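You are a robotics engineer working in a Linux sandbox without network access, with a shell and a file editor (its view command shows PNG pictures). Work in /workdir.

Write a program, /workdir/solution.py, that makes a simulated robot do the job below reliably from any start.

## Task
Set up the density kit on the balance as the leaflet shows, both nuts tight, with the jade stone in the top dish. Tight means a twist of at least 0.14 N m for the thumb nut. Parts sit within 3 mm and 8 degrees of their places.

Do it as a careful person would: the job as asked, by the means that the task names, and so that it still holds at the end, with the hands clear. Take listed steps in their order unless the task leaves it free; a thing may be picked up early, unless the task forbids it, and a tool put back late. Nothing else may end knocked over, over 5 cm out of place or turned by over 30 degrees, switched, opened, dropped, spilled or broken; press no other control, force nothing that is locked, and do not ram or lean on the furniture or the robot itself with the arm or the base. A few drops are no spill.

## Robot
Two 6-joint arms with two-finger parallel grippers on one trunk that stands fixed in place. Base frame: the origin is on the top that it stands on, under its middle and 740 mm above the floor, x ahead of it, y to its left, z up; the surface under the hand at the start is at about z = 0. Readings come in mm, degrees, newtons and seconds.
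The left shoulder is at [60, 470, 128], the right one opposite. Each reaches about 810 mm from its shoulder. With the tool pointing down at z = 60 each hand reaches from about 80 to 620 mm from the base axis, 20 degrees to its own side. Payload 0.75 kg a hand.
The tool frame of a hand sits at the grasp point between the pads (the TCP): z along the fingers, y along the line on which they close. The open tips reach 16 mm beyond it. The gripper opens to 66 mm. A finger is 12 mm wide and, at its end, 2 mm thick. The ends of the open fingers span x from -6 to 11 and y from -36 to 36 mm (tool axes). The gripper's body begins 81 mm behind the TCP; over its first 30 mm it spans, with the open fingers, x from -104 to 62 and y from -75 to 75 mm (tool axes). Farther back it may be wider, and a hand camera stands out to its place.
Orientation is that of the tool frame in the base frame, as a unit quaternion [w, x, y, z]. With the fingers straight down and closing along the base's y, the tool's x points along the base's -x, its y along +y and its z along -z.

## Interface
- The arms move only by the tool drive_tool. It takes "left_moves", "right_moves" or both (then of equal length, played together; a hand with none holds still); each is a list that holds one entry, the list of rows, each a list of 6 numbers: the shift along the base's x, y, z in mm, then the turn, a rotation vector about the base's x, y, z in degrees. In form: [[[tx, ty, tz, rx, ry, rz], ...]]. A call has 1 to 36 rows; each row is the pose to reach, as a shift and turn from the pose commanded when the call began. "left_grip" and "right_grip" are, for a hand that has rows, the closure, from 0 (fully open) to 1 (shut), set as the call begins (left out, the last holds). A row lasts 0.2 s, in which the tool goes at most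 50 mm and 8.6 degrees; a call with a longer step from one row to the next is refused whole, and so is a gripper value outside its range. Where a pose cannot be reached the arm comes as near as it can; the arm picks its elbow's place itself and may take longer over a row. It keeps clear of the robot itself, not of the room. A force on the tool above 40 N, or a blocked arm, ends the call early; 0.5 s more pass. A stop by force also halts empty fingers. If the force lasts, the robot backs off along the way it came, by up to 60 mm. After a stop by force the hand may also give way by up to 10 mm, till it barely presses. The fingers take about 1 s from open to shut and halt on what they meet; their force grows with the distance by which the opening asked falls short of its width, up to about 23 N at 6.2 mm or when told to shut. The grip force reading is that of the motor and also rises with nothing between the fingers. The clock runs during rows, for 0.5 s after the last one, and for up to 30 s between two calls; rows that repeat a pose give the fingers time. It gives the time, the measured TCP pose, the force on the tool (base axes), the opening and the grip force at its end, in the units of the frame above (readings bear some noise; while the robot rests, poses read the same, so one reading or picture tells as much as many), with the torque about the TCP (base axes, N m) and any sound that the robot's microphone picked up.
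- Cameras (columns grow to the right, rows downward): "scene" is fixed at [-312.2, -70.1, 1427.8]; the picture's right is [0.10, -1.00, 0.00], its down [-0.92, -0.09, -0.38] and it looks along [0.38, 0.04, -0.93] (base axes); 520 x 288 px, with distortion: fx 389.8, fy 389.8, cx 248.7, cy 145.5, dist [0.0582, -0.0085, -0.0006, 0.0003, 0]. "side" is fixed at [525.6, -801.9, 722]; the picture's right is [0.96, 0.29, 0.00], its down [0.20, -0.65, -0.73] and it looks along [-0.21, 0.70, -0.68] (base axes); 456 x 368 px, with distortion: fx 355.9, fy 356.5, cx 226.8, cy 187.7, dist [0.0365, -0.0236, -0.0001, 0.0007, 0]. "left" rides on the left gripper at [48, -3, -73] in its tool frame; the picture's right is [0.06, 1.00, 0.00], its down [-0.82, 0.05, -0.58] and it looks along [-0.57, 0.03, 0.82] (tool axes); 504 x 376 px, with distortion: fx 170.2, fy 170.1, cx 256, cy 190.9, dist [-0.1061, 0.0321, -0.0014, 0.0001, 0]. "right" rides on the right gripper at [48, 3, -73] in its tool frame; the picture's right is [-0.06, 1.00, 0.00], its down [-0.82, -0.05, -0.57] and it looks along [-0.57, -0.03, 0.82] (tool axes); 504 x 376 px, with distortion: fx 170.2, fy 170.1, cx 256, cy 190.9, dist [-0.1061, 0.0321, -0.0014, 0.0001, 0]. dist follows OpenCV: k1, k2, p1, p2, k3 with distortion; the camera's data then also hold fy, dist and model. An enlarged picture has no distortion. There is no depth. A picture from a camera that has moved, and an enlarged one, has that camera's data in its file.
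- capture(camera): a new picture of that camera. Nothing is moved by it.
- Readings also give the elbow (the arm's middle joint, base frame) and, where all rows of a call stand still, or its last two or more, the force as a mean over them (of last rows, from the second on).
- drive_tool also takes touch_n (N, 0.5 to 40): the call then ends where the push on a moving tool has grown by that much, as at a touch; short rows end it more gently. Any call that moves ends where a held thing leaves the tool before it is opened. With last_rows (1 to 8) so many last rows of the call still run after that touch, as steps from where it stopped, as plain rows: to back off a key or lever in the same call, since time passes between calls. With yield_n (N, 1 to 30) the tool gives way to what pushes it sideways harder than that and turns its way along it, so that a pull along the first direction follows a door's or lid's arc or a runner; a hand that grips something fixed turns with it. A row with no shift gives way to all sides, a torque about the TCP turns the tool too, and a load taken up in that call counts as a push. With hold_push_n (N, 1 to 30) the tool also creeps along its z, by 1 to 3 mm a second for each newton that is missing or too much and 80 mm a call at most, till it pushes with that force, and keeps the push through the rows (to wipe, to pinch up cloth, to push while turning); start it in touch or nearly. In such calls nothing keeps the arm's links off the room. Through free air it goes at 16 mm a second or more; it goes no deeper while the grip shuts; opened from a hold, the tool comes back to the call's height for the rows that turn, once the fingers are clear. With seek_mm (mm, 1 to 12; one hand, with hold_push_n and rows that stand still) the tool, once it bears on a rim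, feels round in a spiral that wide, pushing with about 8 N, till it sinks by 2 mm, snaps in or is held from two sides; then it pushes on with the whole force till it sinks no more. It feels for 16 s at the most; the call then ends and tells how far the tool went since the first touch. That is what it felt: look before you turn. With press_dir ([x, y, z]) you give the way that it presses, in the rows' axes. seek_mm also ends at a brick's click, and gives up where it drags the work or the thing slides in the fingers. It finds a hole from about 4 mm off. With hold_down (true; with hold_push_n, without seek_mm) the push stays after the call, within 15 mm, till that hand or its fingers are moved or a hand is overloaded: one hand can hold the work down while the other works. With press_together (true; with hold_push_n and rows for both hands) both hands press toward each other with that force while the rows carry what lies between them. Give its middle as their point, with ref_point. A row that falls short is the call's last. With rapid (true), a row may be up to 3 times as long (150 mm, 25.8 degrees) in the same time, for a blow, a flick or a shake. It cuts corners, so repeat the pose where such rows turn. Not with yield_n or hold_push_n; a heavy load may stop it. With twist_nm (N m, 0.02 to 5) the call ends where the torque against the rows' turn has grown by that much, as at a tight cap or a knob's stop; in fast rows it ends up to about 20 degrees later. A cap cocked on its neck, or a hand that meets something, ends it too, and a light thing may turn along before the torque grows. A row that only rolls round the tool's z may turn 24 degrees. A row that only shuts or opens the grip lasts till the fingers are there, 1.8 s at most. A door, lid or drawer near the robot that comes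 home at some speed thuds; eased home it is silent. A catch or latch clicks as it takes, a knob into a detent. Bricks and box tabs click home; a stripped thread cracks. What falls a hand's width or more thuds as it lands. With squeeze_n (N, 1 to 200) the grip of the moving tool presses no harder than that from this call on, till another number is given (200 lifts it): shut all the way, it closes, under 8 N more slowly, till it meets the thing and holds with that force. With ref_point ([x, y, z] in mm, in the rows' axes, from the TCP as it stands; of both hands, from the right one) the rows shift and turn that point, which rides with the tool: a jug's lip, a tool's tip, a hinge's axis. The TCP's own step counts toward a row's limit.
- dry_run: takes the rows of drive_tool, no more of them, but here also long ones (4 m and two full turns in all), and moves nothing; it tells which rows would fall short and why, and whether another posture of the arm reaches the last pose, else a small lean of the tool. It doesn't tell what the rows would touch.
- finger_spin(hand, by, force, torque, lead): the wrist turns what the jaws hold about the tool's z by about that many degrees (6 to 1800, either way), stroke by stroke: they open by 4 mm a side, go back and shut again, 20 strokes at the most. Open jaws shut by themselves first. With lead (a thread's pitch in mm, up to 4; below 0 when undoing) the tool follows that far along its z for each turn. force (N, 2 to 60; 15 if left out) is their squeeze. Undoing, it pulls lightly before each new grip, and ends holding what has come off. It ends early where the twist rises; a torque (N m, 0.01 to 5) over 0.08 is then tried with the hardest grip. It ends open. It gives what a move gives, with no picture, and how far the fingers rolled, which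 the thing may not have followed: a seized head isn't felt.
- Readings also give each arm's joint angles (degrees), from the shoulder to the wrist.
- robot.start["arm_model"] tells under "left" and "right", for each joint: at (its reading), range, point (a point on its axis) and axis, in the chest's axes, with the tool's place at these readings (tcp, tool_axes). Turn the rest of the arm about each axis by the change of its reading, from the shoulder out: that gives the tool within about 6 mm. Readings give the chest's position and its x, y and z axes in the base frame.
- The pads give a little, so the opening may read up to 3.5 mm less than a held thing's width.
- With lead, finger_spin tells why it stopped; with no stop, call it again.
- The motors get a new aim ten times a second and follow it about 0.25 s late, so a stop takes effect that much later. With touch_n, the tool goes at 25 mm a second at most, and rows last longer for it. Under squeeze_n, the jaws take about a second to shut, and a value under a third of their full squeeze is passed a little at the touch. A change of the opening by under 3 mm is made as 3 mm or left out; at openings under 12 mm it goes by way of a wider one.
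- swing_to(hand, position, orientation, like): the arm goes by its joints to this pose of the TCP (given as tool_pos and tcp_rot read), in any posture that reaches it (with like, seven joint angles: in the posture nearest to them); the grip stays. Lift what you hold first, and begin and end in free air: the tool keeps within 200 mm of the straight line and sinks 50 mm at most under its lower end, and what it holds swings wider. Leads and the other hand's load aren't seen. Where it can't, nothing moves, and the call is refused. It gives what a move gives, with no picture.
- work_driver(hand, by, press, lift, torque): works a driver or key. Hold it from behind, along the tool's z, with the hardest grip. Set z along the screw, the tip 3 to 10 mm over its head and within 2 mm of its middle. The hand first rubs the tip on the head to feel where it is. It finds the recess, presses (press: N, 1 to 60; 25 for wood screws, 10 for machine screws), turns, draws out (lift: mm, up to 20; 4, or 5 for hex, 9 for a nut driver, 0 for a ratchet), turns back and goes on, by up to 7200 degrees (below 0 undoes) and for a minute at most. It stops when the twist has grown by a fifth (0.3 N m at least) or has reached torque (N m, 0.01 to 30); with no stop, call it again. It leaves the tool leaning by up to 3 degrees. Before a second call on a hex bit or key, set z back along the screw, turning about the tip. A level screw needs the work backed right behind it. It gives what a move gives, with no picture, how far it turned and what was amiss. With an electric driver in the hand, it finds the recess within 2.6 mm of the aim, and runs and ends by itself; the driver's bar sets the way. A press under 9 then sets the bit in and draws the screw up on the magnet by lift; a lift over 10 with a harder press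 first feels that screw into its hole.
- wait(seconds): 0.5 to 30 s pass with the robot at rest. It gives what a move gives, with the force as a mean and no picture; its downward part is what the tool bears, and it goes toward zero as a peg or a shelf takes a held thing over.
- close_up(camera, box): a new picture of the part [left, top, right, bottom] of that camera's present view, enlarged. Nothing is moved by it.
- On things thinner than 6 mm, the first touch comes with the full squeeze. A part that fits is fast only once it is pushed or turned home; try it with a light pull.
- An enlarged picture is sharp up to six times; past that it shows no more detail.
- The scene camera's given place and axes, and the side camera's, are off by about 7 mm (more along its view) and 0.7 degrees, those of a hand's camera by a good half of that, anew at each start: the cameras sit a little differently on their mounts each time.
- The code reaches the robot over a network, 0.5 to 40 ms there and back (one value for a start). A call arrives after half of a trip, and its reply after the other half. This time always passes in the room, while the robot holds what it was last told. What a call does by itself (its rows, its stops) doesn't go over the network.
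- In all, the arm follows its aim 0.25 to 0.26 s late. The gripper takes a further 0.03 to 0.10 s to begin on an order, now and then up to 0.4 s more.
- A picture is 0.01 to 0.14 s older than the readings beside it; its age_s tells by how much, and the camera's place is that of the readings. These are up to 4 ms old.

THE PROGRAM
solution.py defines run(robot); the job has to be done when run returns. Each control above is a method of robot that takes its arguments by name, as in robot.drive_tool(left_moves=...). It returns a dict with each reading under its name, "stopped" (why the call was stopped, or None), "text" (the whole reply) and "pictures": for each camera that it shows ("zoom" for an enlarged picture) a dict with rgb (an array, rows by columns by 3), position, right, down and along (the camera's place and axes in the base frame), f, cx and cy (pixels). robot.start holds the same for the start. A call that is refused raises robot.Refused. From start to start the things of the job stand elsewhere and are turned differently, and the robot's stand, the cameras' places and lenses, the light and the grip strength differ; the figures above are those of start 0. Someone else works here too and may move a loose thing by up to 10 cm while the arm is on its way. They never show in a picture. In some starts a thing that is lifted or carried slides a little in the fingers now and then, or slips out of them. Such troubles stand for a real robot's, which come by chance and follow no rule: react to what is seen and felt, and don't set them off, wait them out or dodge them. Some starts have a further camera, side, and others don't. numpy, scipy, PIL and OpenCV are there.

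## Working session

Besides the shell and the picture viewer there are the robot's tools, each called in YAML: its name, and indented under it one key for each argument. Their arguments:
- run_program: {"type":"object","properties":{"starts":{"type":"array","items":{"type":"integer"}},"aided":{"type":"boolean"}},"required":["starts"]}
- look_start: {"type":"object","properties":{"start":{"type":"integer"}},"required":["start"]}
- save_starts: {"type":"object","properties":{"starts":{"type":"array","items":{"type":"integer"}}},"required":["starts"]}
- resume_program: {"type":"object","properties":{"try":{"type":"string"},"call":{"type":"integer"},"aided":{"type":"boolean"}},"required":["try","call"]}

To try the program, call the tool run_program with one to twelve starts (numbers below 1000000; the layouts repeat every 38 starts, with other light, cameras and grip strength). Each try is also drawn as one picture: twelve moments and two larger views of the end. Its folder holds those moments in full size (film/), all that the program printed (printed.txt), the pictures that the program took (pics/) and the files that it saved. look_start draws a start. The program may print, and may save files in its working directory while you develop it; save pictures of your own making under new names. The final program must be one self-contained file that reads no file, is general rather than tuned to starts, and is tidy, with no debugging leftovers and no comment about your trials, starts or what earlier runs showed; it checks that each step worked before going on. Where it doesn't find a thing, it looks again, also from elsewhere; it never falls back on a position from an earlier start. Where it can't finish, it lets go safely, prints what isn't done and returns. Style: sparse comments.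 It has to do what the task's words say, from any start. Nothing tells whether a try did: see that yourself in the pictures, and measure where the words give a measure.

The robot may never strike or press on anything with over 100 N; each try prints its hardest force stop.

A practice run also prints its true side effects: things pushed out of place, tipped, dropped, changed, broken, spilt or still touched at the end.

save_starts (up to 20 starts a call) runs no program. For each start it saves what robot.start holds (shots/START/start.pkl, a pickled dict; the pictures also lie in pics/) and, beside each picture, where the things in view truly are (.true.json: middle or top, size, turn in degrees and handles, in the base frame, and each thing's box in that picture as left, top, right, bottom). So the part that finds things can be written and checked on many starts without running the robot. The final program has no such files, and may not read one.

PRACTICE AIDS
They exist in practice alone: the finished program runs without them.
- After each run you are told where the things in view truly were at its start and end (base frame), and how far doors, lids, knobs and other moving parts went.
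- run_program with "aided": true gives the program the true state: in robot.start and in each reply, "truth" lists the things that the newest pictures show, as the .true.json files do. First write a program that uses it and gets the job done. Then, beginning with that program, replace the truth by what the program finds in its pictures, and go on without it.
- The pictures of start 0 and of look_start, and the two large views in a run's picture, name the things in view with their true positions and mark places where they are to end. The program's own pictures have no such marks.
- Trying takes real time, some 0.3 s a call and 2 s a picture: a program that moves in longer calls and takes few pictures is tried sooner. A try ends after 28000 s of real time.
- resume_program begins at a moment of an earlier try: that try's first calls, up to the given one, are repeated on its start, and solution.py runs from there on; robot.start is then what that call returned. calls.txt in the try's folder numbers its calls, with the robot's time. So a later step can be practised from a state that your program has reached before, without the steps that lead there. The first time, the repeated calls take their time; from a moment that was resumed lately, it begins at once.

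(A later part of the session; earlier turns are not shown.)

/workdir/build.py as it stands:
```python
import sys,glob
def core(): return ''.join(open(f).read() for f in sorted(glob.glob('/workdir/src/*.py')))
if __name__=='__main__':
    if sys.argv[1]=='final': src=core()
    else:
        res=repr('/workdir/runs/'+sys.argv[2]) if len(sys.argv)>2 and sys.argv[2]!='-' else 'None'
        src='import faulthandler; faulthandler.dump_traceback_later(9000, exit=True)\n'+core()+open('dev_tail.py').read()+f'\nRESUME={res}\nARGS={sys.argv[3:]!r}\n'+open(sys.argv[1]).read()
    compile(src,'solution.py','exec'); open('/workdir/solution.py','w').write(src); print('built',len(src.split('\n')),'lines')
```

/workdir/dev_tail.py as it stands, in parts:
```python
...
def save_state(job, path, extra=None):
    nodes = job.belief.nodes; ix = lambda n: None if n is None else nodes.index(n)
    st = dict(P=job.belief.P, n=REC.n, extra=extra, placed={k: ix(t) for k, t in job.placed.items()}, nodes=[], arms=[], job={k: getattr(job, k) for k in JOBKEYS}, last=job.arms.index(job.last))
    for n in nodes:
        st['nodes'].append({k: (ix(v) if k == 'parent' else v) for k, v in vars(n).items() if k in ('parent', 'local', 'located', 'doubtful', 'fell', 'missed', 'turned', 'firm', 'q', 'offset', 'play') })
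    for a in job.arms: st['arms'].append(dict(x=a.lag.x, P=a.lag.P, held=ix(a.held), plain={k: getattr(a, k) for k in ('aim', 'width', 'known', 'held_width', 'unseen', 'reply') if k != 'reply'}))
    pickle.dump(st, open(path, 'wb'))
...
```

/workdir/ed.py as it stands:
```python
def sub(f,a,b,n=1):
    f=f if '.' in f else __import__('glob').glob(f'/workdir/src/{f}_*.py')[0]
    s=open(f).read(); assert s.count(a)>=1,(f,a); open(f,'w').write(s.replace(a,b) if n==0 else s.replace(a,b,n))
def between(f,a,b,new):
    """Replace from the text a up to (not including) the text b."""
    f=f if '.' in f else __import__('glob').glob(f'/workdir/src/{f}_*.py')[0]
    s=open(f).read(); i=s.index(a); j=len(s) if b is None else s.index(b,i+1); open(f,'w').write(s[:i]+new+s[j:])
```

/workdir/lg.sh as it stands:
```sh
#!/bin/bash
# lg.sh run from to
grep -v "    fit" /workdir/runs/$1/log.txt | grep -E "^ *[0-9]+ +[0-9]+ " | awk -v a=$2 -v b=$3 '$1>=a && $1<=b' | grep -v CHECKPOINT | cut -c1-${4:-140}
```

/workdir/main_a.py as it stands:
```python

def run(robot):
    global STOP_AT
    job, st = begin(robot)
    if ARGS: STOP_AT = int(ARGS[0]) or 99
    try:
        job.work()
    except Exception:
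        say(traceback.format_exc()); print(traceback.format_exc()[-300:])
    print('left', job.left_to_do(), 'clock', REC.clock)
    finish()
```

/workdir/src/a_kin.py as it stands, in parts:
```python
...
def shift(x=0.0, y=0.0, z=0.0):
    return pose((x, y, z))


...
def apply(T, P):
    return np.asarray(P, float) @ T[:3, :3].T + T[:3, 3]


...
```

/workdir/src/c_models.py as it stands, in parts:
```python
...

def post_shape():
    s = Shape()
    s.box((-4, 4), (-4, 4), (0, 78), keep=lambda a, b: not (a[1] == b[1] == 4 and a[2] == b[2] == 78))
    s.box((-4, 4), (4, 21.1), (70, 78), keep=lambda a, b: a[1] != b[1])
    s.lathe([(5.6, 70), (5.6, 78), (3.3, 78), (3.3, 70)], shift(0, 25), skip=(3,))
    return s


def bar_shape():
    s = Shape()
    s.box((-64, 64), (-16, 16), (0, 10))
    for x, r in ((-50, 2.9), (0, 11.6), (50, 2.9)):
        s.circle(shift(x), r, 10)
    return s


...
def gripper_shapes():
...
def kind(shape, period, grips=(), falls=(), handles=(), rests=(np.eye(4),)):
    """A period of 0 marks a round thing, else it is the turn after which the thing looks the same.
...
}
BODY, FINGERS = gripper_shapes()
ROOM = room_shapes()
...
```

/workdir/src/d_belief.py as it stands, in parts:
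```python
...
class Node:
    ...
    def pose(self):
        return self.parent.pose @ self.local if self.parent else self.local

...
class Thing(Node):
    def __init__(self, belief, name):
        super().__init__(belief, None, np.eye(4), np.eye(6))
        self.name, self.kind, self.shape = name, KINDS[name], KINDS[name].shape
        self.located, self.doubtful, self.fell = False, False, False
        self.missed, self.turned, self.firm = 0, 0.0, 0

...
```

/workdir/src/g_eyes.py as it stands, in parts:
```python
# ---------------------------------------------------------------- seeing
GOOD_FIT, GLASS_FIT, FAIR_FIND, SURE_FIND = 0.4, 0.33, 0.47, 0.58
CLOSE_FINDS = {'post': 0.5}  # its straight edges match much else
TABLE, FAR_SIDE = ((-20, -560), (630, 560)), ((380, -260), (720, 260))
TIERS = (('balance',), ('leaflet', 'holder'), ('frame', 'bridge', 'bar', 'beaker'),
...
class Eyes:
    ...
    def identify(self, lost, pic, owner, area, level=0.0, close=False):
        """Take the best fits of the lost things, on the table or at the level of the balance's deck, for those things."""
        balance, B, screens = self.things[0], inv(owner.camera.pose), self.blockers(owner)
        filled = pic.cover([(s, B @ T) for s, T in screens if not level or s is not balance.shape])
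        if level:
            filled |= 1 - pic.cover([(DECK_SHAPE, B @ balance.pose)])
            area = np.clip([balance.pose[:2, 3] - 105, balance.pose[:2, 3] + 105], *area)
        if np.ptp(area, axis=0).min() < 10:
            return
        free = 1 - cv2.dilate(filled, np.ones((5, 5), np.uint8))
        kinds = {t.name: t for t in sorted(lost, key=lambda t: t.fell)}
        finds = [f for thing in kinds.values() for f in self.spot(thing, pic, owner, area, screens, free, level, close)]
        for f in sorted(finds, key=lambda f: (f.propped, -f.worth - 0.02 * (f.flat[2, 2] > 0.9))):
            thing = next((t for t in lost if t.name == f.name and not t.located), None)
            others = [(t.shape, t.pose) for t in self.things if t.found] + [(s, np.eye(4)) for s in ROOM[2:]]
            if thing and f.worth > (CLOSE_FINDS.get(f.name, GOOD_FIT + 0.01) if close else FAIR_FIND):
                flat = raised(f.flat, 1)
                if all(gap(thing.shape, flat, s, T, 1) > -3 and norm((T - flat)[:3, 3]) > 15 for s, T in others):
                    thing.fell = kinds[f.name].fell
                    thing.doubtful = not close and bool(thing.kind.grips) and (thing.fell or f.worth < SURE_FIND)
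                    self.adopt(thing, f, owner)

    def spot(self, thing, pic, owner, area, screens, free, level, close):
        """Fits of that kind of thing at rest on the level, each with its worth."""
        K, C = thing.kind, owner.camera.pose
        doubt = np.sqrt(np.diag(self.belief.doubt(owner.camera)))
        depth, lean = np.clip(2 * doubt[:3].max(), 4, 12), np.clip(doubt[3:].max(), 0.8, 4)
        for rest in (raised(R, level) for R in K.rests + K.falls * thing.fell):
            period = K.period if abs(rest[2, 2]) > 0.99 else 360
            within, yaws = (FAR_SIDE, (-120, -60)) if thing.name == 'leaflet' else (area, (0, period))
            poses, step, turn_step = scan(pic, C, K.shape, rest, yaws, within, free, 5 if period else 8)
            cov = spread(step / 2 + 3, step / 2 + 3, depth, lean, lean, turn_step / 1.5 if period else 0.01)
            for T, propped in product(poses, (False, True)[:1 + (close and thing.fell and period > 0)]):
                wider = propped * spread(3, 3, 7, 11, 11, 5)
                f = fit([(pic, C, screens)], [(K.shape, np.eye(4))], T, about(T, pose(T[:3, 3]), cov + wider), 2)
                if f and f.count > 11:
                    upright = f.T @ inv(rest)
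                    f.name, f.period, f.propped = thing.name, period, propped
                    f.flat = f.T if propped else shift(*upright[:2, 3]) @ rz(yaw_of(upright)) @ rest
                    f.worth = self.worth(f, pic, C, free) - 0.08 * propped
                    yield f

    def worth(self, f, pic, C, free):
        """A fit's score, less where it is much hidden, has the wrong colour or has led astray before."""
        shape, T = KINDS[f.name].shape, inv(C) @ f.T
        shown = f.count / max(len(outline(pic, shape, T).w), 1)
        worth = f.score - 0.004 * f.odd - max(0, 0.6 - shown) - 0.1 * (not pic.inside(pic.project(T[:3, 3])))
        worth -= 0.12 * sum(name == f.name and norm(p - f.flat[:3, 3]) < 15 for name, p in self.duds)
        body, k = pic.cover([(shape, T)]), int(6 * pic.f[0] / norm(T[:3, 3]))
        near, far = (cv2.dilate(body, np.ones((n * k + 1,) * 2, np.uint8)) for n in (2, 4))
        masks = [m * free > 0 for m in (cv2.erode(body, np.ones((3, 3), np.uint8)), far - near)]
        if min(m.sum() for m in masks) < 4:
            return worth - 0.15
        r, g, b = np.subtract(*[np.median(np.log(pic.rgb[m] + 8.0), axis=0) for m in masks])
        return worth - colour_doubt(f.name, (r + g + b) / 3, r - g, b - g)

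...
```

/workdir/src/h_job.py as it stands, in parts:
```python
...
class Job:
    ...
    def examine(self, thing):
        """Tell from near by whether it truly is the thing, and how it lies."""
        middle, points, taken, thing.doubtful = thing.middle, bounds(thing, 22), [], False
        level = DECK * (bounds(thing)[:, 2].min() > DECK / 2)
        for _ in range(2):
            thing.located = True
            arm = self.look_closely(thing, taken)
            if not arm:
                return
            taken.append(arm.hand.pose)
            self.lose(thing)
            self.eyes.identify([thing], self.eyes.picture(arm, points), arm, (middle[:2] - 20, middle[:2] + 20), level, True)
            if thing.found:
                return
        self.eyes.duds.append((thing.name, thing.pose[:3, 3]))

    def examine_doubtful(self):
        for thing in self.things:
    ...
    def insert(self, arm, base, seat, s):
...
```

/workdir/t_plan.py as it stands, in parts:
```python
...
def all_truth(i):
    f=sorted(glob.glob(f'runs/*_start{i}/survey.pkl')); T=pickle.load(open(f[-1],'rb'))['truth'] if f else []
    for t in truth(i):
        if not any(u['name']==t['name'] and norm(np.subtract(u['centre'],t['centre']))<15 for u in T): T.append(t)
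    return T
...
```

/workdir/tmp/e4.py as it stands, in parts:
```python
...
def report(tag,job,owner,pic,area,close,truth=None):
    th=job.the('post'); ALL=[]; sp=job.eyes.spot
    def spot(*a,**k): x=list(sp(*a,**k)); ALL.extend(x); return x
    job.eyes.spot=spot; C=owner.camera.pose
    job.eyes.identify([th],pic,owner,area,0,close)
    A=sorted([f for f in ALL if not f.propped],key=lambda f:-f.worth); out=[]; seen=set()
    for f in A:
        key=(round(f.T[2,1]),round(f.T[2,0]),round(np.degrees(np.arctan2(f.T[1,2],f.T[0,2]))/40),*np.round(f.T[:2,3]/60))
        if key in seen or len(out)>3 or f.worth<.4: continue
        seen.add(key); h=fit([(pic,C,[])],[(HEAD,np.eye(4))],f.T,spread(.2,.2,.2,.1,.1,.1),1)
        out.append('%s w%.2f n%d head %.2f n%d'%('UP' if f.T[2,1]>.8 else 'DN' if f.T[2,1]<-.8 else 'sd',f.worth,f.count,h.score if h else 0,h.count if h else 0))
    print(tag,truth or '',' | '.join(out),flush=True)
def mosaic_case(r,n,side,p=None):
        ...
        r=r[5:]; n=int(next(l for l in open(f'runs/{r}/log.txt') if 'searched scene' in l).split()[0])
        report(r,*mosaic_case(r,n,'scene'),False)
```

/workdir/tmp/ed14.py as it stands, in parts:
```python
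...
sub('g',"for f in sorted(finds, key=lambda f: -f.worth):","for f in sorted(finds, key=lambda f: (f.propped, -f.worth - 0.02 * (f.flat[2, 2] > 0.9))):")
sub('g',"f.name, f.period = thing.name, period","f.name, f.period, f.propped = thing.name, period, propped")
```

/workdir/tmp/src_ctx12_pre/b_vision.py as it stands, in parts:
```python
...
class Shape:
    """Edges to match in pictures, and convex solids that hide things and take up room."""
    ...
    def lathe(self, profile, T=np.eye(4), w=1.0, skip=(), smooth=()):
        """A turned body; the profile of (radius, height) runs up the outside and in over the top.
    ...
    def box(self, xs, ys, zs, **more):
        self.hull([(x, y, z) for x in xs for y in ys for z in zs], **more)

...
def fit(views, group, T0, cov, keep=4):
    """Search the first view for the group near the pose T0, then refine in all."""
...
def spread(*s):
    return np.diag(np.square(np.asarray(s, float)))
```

```bash
cd /workdir; cat > tmp/ed17.py <<'E'
import sys; sys.path.insert(0,'/workdir')
from ed import *
between('c',"def post_shape():","def bar_shape","""def post_shape(shaft=True):
    s = Shape()
    if shaft:
        s.box((-4, 4), (-4, 4), (0, 78), keep=lambda a, b: not (a[1] == b[1] == 4 and a[2] == b[2] == 78))
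    s.box((-4, 4), (4 if shaft else 6, 21.1), (70, 78), keep=lambda a, b: a[1] != b[1])
    s.lathe([(5.6, 70), (5.6, 78), (3.3, 78), (3.3, 70)], shift(0, 25), skip=(3,))
    return s


""")
sub('c',"BODY, FINGERS = gripper_shapes()","POST_ARM = post_shape(shaft=False)\nBODY, FINGERS = gripper_shapes()")
sub('g',"for f in sorted(finds, key=lambda f: (f.propped, -f.worth - 0.02 * (f.flat[2, 2] > 0.9))):","for f in sorted(finds, key=lambda f: -f.rank):")
sub('g',"f.name, f.period, f.propped = thing.name, period, propped","f.name, f.period = thing.name, period")
sub('g',"""                    yield f
""","""                    # A post's arm that points at the camera hardly shows, so one that is seen lying flat counts for more.
                    f.rank = f.worth - propped + (0.1 * abs(rest[2, 0]) if f.name == 'post' else 0.02 * (rest[2, 2] > 0.9))
                    yield f
""")
sub('g',"""        body, k = pic.cover""","""        if f.name == 'post':
            arm = fit([(pic, C, [])], [(POST_ARM, np.eye(4))], f.T, spread(0.2, 0.2, 0.2, 0.1, 0.1, 0.1), 1)
            worth -= np.clip(0.5 - (arm.score if arm else 0), 0, 0.15)
        body, k = pic.cover""")
sub('g',"(thing.fell or f.worth < SURE_FIND)","(thing.fell or f.worth < SURE_FINDS.get(f.name, 0.58))")
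sub('g',"GOOD_FIT, GLASS_FIT, FAIR_FIND, SURE_FIND = 0.4, 0.33, 0.47, 0.58\nCLOSE_FINDS = {'post': 0.5}  # its straight edges match much else\n","GOOD_FIT, GLASS_FIT, FAIR_FIND, SURE_FIND = 0.4, 0.33, 0.47, 0.58\n")
sub('g',"if thing and f.worth > (CLOSE_FINDS.get(f.name, GOOD_FIT + 0.01) if close else FAIR_FIND):","if thing and f.worth > (GOOD_FIT + 0.01 if close and f.name != 'post' else FAIR_FIND):")
sub('g',"""                    thing.doubtful = not close and bool(thing.kind.grips) and (thing.fell or f.worth < SURE_FINDS.get(f.name, 0.58))
""","""                    sure = f.worth > SURE_FIND and not thing.fell and f.name != 'post'
                    thing.doubtful = bool(thing.kind.grips) and not (close or sure)
""")
sub('tmp/e4.py',"A=sorted([f for f in ALL if not f.propped],key=lambda f:-f.worth)","A=sorted(ALL,key=lambda f:-f.rank)")
sub('tmp/e4.py',"'%s w%.2f n%d head %.2f n%d'%(","'%s w%.2f n%d head %.2f n%d %s'%(")
sub('tmp/e4.py',"h.count if h else 0))","h.count if h else 0,apply(f.T,(0,13,39))[:2].round(0)))")
sub('tmp/e4.py',"len(out)>3","len(out)>1")
sub('tmp/e4.py',"report(r,*mosaic_case(r,n,'scene'),False)","i=int(r.split('start')[1])%38; t=[t for t in all_truth(i) if 'post' in t['name']]; report(r,*mosaic_case(r,n,'scene'),False,str(t and t[0]['centre']))")
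E
python3 tmp/ed17.py; timeout 570 python3 tmp/e4.py 2>&1 | tail -50
```

```text
35/43 sd sd w0.71 n98 head 0.55 n23 [ 491. -380.] | UP w0.73 n83 head 0.63 n16 [ 490. -393.]
41/515 True sd w0.59 n187 head 0.51 n56 [129. 302.]
43/514 False UP w0.57 n167 head 0.79 n35 [ 342. -204.]
43/694 False 
43/725 False 
46/547 True sd w0.62 n171 head 0.62 n35 [  78. -151.] | DN w0.58 n110 head 0.56 n18 [  93. -151.]
46/612 True sd w0.71 n126 head 0.62 n32 [310.  48.] | DN w0.60 n130 head 0.51 n46 [298.  44.]
50/363 True sd w0.54 n178 head 0.58 n36 [164.  15.] | sd w0.50 n178 head 0.48 n38 [164.  16.]
51/941 True sd w0.61 n178 head 0.61 n35 [177. -21.] | DN w0.48 n153 head 0.36 n17 [185. -11.]
53/549 False 
53/596 False 
53/652 False 
53/665 False 
53/724 False 
53/882 False 
53/916 False 
55/325 True sd w0.58 n217 head 0.65 n43 [449. -22.] | sd w0.55 n218 head 0.66 n43 [449. -22.]
032_start13 [218.0, -276.0, 5.0] sd w0.73 n102 head 0.73 n29 [ 213. -277.] | sd w0.49 n111 head 0.63 n31 [18. 31.]
032_start14 [446.0, -148.0, 5.0] sd w0.68 n96 head 0.71 n26 [ 442. -149.] | UP w0.46 n92 head 0.60 n23 [ 446. -147.]
032_start15 [270.0, -289.0, 5.0] sd w0.69 n90 head 0.57 n20 [ 273. -292.] | sd w0.43 n99 head 0.50 n24 [-18.  31.]
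032_start17 [453.0, 53.0, 5.0] sd w0.72 n93 head 0.68 n21 [451.  52.] | sd w0.52 n104 head 0.62 n24 [ 5. 14.]
032_start19 [490.0, 104.0, 5.0] sd w0.67 n99 head 0.62 n29 [495. 102.] | sd w0.52 n99 head 0.48 n22 [19. 16.]
032_start3 [138.0, 30.0, 5.0] sd w0.70 n78 head 0.71 n22 [133.  30.] | sd w0.55 n100 head 0.59 n19 [-3. 16.]
032_start4 [258.0, -315.0, 5.0] sd w0.70 n100 head 0.67 n27 [ 255. -318.] | UP w0.63 n86 head 0.57 n20 [ 266. -309.]
032_start8 [184.0, -368.0, 5.0] sd w0.81 n107 head 0.75 n31 [ 190. -368.] | sd w0.52 n77 head 0.55 n23 [24.  5.]
032_start9 [193.0, -38.0, 17.0] sd w0.65 n82 head 0.68 n10 [-8. 18.] | sd w0.60 n101 head 0.56 n24 [ 1. 18.]
033_start38 [325.0, -274.0, 5.0] sd w0.80 n80 head 0.75 n28 [ 316. -277.] | sd w0.51 n88 head 0.62 n19 [-17.  11.]
033_start39 [298.0, -256.0, 5.0] sd w0.69 n91 head 0.79 n17 [ 296. -256.] | sd w0.48 n79 head 0.53 n28 [13. 14.]
033_start40 [466.0, -65.0, 5.0] sd w0.66 n86 head 0.57 n18 [471. -65.] | sd w0.43 n96 head 0.50 n31 [38. 28.]
033_start43 [485.0, -380.0, 5.0] sd w0.54 n94 head 0.62 n20 [  2. -37.] | sd w0.52 n97 head 0.61 n20 [-1.  9.]
033_start44 [351.0, -312.0, 5.0] sd w0.67 n106 head 0.64 n30 [ 349. -314.] | sd w0.42 n96 head 0.39 n31 [475. -83.]
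033_start45 [374.0, -467.0, 5.0] sd w0.67 n107 head 0.65 n32 [ 374. -466.]
033_start48 [369.0, -343.0, 5.0] sd w0.62 n88 head 0.54 n22 [ 365. -345.] | sd w0.55 n101 head 0.65 n24 [ 2. 12.]
033_start49 [151.0, -274.0, 5.0] sd w0.72 n109 head 0.73 n31 [ 152. -276.] | sd w0.56 n97 head 0.58 n19 [-12.  24.]
033_start50 [478.0, -153.0, 5.0] sd w0.82 n107 head 0.80 n31 [ 481. -159.] | UP w0.73 n85 head 0.53 n14 [ 482. -147.]
033_start52 [446.0, -148.0, 5.0] sd w0.74 n89 head 0.77 n19 [ 443. -149.] | sd w0.54 n110 head 0.56 n30 [ 9. 10.]
033_start54 [521.0, -361.0, 17.0] UP w0.75 n89 head 0.68 n18 [ 526. -357.] | sd w0.59 n71 head 0.68 n20 [ -2. -22.]
033_start56 [417.0, -37.0, 5.0] sd w0.70 n99 head 0.61 n28 [411. -38.] | sd w0.59 n99 head 0.63 n19 [-7. -8.]
```

```bash
cd /workdir; python3 build.py main_a.py - 1
```

```text
built 2762 lines
```

run_program:
  starts: [43,47,54,50]

```text
start 43: the program ran to its end; ended at 151 s after 142 calls; force stops 0; side effects: none; picture: runs/036_start43/film.png
truly, at the start (base frame, mm): density balance middle [284.0, -59.0, 32.0], turned 17.0 degrees; dust collar middle [119.0, -329.0, 5.0], turned 25.0 degrees; weighing frame middle [474.0, 112.0, 76.0], turned -102.0 degrees; counterweight middle [455.0, -81.0, 6.0], turned -131.0 degrees; counterweight middle [328.0, -487.0, 6.0], turned -120.0 degrees; beaker bridge middle [292.0, 124.0, 28.0], turned -104.0 degrees; small beaker middle [196.0, 252.0, 35.0], turned -156.0 degrees; thermometer post middle [485.0, -380.0, 5.0], turned 91.0 degrees; thermometer middle [382.0, -281.0, 102.0], turned -82.0 degrees; cross bar middle [368.0, 373.0, 5.0], turned -126.0 degrees; basket hanger middle [391.0, -338.0, 86.0], turned -82.0 degrees; weighing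 dish middle [311.0, -266.0, 9.0], turned 92.0 degrees; jade stone middle [160.0, 96.0, 7.0], turned -47.0 degrees; thumb nut middle [117.0, -215.0, 7.0], turned 172.0 degrees; thumb nut middle [210.0, -289.0, 7.0], turned 49.0 degrees; parts holder middle [389.0, -285.0, 64.0], turned -82.0 degrees
truly, at the end (base frame, mm): density balance middle [284.0, -59.0, 32.0], turned 17.0 degrees; dust collar middle [278.0, -40.0, 47.0], turned 28.0 degrees; weighing frame middle [474.0, 112.0, 76.0], turned -102.0 degrees; counterweight middle [455.0, -81.0, 6.0], turned -131.0 degrees; counterweight middle [328.0, -487.0, 6.0], turned -120.0 degrees; beaker bridge middle [292.0, 124.0, 28.0], turned -104.0 degrees; small beaker middle [196.0, 252.0, 35.0], turned -156.0 degrees; thermometer post middle [485.0, -380.0, 5.0], turned 91.0 degrees; thermometer middle [382.0, -281.0, 102.0], turned -82.0 degrees; cross bar middle [368.0, 373.0, 5.0], turned -126.0 degrees; basket hanger middle [391.0, -338.0, 86.0], turned -82.0 degrees; weighing dish middle [311.0, -266.0, 9.0], turned 92.0 degrees; jade stone middle [160.0, 96.0, 7.0], turned -47.0 degrees; thumb nut middle [117.0, -215.0, 7.0], turned 172.0 degrees; thumb nut middle [210.0, -289.0, 7.0], turned 49.0 degrees; parts holder middle [389.0, -285.0, 64.0], turned -82.0 degrees
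left [1, 2, 3, 4, 5, 6, 7, 8, 9, 10, 11, 12, 13] clock 150.7

start 47: the program ran to its end; ended at 130 s after 80 calls; force stops 0; side effects: none; picture: runs/036_start47/film.png
truly, at the start (base frame, mm): density balance middle [359.0, 54.0, 32.0], turned -88.0 degrees; dust collar middle [239.0, -104.0, 5.0], turned 82.0 degrees; weighing frame middle [425.0, 323.0, 76.0], turned -74.0 degrees; counterweight middle [257.0, -249.0, 6.0], turned -28.0 degrees; counterweight middle [297.0, -99.0, 6.0], turned 174.0 degrees; beaker bridge middle [298.0, 227.0, 28.0], turned -76.0 degrees; small beaker middle [107.0, 98.0, 35.0], turned 86.0 degrees; thermometer post middle [193.0, -38.0, 17.0], turned 112.0 degrees; thermometer middle [457.0, -173.0, 102.0], turned -98.0 degrees; cross bar middle [199.0, 369.0, 5.0], turned 57.0 degrees; basket hanger middle [449.0, -229.0, 86.0], turned -98.0 degrees; weighing dish middle [165.0, -305.0, 9.0], turned 73.0 degrees; jade stone middle [299.0, 331.0, 7.0], turned 45.0 degrees; thumb nut middle [173.0, 71.0, 7.0], turned 52.0 degrees; thumb nut middle [330.0, -282.0, 7.0], turned 65.0 degrees; parts holder middle [463.0, -179.0, 64.0], turned -98.0 degrees
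truly, at the end (base frame, mm): density balance middle [359.0, 54.0, 32.0], turned -88.0 degrees; dust collar middle [379.0, 54.0, 47.0], turned 98.0 degrees; weighing frame middle [425.0, 323.0, 76.0], turned -74.0 degrees; counterweight middle [257.0, -249.0, 6.0], turned -28.0 degrees; counterweight middle [297.0, -99.0, 6.0], turned 174.0 degrees; beaker bridge middle [298.0, 227.0, 28.0], turned -76.0 degrees; small beaker middle [107.0, 98.0, 35.0], turned 86.0 degrees; thermometer post middle [193.0, -38.0, 17.0], turned 112.0 degrees; thermometer middle [457.0, -173.0, 102.0], turned -98.0 degrees; cross bar middle [199.0, 369.0, 5.0], turned 57.0 degrees; basket hanger middle [449.0, -229.0, 86.0], turned -98.0 degrees; weighing dish middle [165.0, -305.0, 9.0], turned 73.0 degrees; jade stone middle [299.0, 331.0, 7.0], turned 45.0 degrees; thumb nut middle [173.0, 71.0, 7.0], turned 52.0 degrees; thumb nut middle [330.0, -282.0, 7.0], turned 65.0 degrees; parts holder middle [463.0, -179.0, 64.0], turned -98.0 degrees
left [1, 2, 3, 4, 5, 6, 7, 8, 9, 10, 11, 12, 13] clock 129.8

start 54: the program ran to its end; ended at 144 s after 114 calls; force stops 0; side effects: none; picture: runs/036_start54/film.png
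truly, at the start (base frame, mm): density balance middle [186.0, -160.0, 32.0], turned 178.0 degrees; dust collar middle [388.0, -96.0, 5.0], turned 133.0 degrees; weighing frame middle [398.0, 98.0, 76.0], turned -84.0 degrees; counterweight middle [12.0, -225.0, 6.0], turned 33.0 degrees; counterweight middle [361.0, -159.0, 6.0], turned -164.0 degrees; beaker bridge middle [169.0, 8.0, 28.0], turned -102.0 degrees; small beaker middle [311.0, 50.0, 35.0], turned -124.0 degrees; thermometer post middle [521.0, -361.0, 17.0], turned 55.0 degrees; thermometer middle [380.0, -312.0, 102.0], turned -84.0 degrees; cross bar middle [182.0, 334.0, 5.0], turned -165.0 degrees; basket hanger middle [386.0, -369.0, 86.0], turned -84.0 degrees; weighing dish middle [347.0, -442.0, 9.0], turned -119.0 degrees; jade stone middle [146.0, 116.0, 7.0], turned -53.0 degrees; thumb nut middle [464.0, -417.0, 7.0], turned -11.0 degrees; thumb nut middle [237.0, -454.0, 7.0], turned 153.0 degrees; parts holder middle [387.0, -316.0, 64.0], turned -84.0 degrees
truly, at the end (base frame, mm): density balance middle [186.0, -160.0, 32.0], turned 178.0 degrees; dust collar middle [185.0, -180.0, 47.0], turned 147.0 degrees; weighing frame middle [398.0, 98.0, 76.0], turned -84.0 degrees; counterweight middle [12.0, -225.0, 6.0], turned 33.0 degrees; counterweight middle [361.0, -159.0, 6.0], turned -164.0 degrees; beaker bridge middle [169.0, 8.0, 28.0], turned -102.0 degrees; small beaker middle [311.0, 50.0, 35.0], turned -124.0 degrees; thermometer post middle [521.0, -361.0, 17.0], turned 55.0 degrees; thermometer middle [380.0, -312.0, 102.0], turned -84.0 degrees; cross bar middle [182.0, 334.0, 5.0], turned -165.0 degrees; basket hanger middle [386.0, -369.0, 86.0], turned -84.0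 degrees; weighing dish middle [347.0, -442.0, 9.0], turned -119.0 degrees; jade stone middle [146.0, 116.0, 7.0], turned -53.0 degrees; thumb nut middle [464.0, -417.0, 7.0], turned -11.0 degrees; thumb nut middle [237.0, -454.0, 7.0], turned 153.0 degrees; parts holder middle [387.0, -316.0, 64.0], turned -84.0 degrees
left [1, 2, 3, 4, 5, 6, 7, 8, 9, 10, 11, 12, 13] clock 143.9

start 50: the program ran to its end; ended at 150 s after 107 calls; force stops 0; side effects: none; picture: runs/036_start50/film.png
truly, at the start (base frame, mm): density balance middle [327.0, -23.0, 32.0], turned -89.0 degrees; dust collar middle [89.0, 22.0, 5.0], turned 94.0 degrees; weighing frame middle [410.0, 195.0, 76.0], turned -90.0 degrees; counterweight middle [482.0, -92.0, 6.0], turned -120.0 degrees; counterweight middle [247.0, -202.0, 6.0], turned -130.0 degrees; beaker bridge middle [48.0, 172.0, 28.0], turned 152.0 degrees; small beaker middle [333.0, 185.0, 35.0], turned -113.0 degrees; thermometer post middle [478.0, -153.0, 5.0], turned -98.0 degrees; thermometer middle [424.0, -292.0, 102.0], turned -66.0 degrees; cross bar middle [202.0, 273.0, 5.0], turned 162.0 degrees; basket hanger middle [448.0, -344.0, 86.0], turned -66.0 degrees; weighing dish middle [224.0, -360.0, 9.0], turned -85.0 degrees; jade stone middle [481.0, 206.0, 7.0], turned -47.0 degrees; thumb nut middle [191.0, -126.0, 7.0], turned 41.0 degrees; thumb nut middle [325.0, -367.0, 7.0], turned -124.0 degrees; leaflet middle [621.0, -52.0, 133.0], turned -90.0 degrees
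truly, at the end (base frame, mm): density balance middle [327.0, -23.0, 32.0], turned -89.0 degrees; dust collar middle [346.0, -23.0, 47.0], turned -177.0 degrees; weighing frame middle [410.0, 195.0, 76.0], turned -90.0 degrees; counterweight middle [482.0, -92.0, 6.0], turned -120.0 degrees; counterweight middle [247.0, -202.0, 6.0], turned -130.0 degrees; beaker bridge middle [48.0, 172.0, 28.0], turned 152.0 degrees; small beaker middle [333.0, 185.0, 35.0], turned -113.0 degrees; thermometer post middle [478.0, -153.0, 5.0], turned -98.0 degrees; thermometer middle [424.0, -292.0, 102.0], turned -66.0 degrees; cross bar middle [202.0, 273.0, 5.0], turned 162.0 degrees; basket hanger middle [448.0, -344.0, 86.0], turned -66.0 degrees; weighing dish middle [224.0, -360.0, 9.0], turned -85.0 degrees; jade stone middle [481.0, 206.0, 7.0], turned -47.0 degrees; thumb nut middle [191.0, -126.0, 7.0], turned 41.0 degrees; thumb nut middle [325.0, -367.0, 7.0], turned -124.0 degrees; parts holder middle [432.0, -294.0, 64.0], turned -66.0 degrees
left [1, 2, 3, 4, 5, 6, 7, 8, 9, 10, 11, 12, 13] clock 149.6
```

```bash
cd /workdir; for s in 43 47 54 50; do ./lg.sh 036_start$s 0 200 | grep -E "FOUND (post)|examine|lose|TROUBLE|FOUND .* (left|right)"; echo; done
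```

```text
  78   169   FOUND post right 0.72 [ 490. -379.    4.] yaw 2 lean 89
  78   169 examine post
  80   184 lose post
  81   186   FOUND post right 0.72 [ 491. -379.    5.] yaw 2 lean 89
 121   221 close_on [-1.38  0.51  0.34 -0.06  0.01 -0.29]
 122   225 close_on> width 38.4

  22    50   FOUND post scene 0.80 [197. -37.  17.] yaw 111 lean 90
  47   117 examine post
  49   124 lose post
  50   126   FOUND post right 0.55 [190. -36.  17.] yaw 111 lean 90
  59   148 close_on [ 0.05 -0.31  0.15 -0.2  -0.3   0.12]
  60   152 close_on> width 38.9

  22    52   FOUND post scene 0.74 [ 515. -361.   17.] yaw 55 lean 90
  44   115 examine post
  46   121 lose post
  47   123   FOUND post right 0.79 [ 523. -358.   17.] yaw 55 lean 90
  83   167   FOUND nut right 0.75 [ 465. -414.    6.] yaw 0 lean 0
  93   199 close_on [ 0.7   0.94  0.38 -0.08  0.16  0.04]
  94   203 close_on> width 38.9

  20    52   FOUND post scene 0.83 [ 466. -156.    5.] yaw 173 lean 89
  45   126 examine post
  47   133 lose post
  48   136   FOUND post right 0.63 [ 469. -161.    4.] yaw 174 lean 89
  82   174 close_on [-0.06  0.62 -1.    0.21  0.05 -0.17]
  83   176 close_on> width 39.0
```

```bash
cd /workdir; cat > tmp/ed18.py <<'E'
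import sys; sys.path.insert(0,'/workdir')
from ed import *
sub('g',"""                    sure = f.worth > SURE_FIND and not thing.fell and f.name != 'post'
                    thing.doubtful = bool(thing.kind.grips) and not (close or sure)
""","""                    thing.sure = f.worth > SURE_FIND and not thing.fell
                    thing.doubtful = bool(thing.kind.grips) and not close and (f.name == 'post' or not thing.sure)
""")
sub('d',"self.located, self.doubtful, self.fell = False, False, False","self.located = self.sure = self.doubtful = self.fell = False")
sub('h',"""                return
        self.eyes.duds.append((thing.name, thing.pose[:3, 3]))
""","""                return
        thing.located = thing.sure
        self.eyes.duds.append((thing.name, thing.pose[:3, 3]))
""")
sub('dev_tail.py',"'doubtful', ","'doubtful', 'sure', ")
E
python3 tmp/ed18.py; rm -rf tmp/src_ctx12a; cp -r src tmp/src_ctx12a; sed -i 's/dump_traceback_later(9000/dump_traceback_later(7500/' build.py; python3 build.py main_a.py - 0; df -h /workdir | tail -1
```

```text
built 2763 lines
/dev/vda        252G  8.2G   74G  11% /
```

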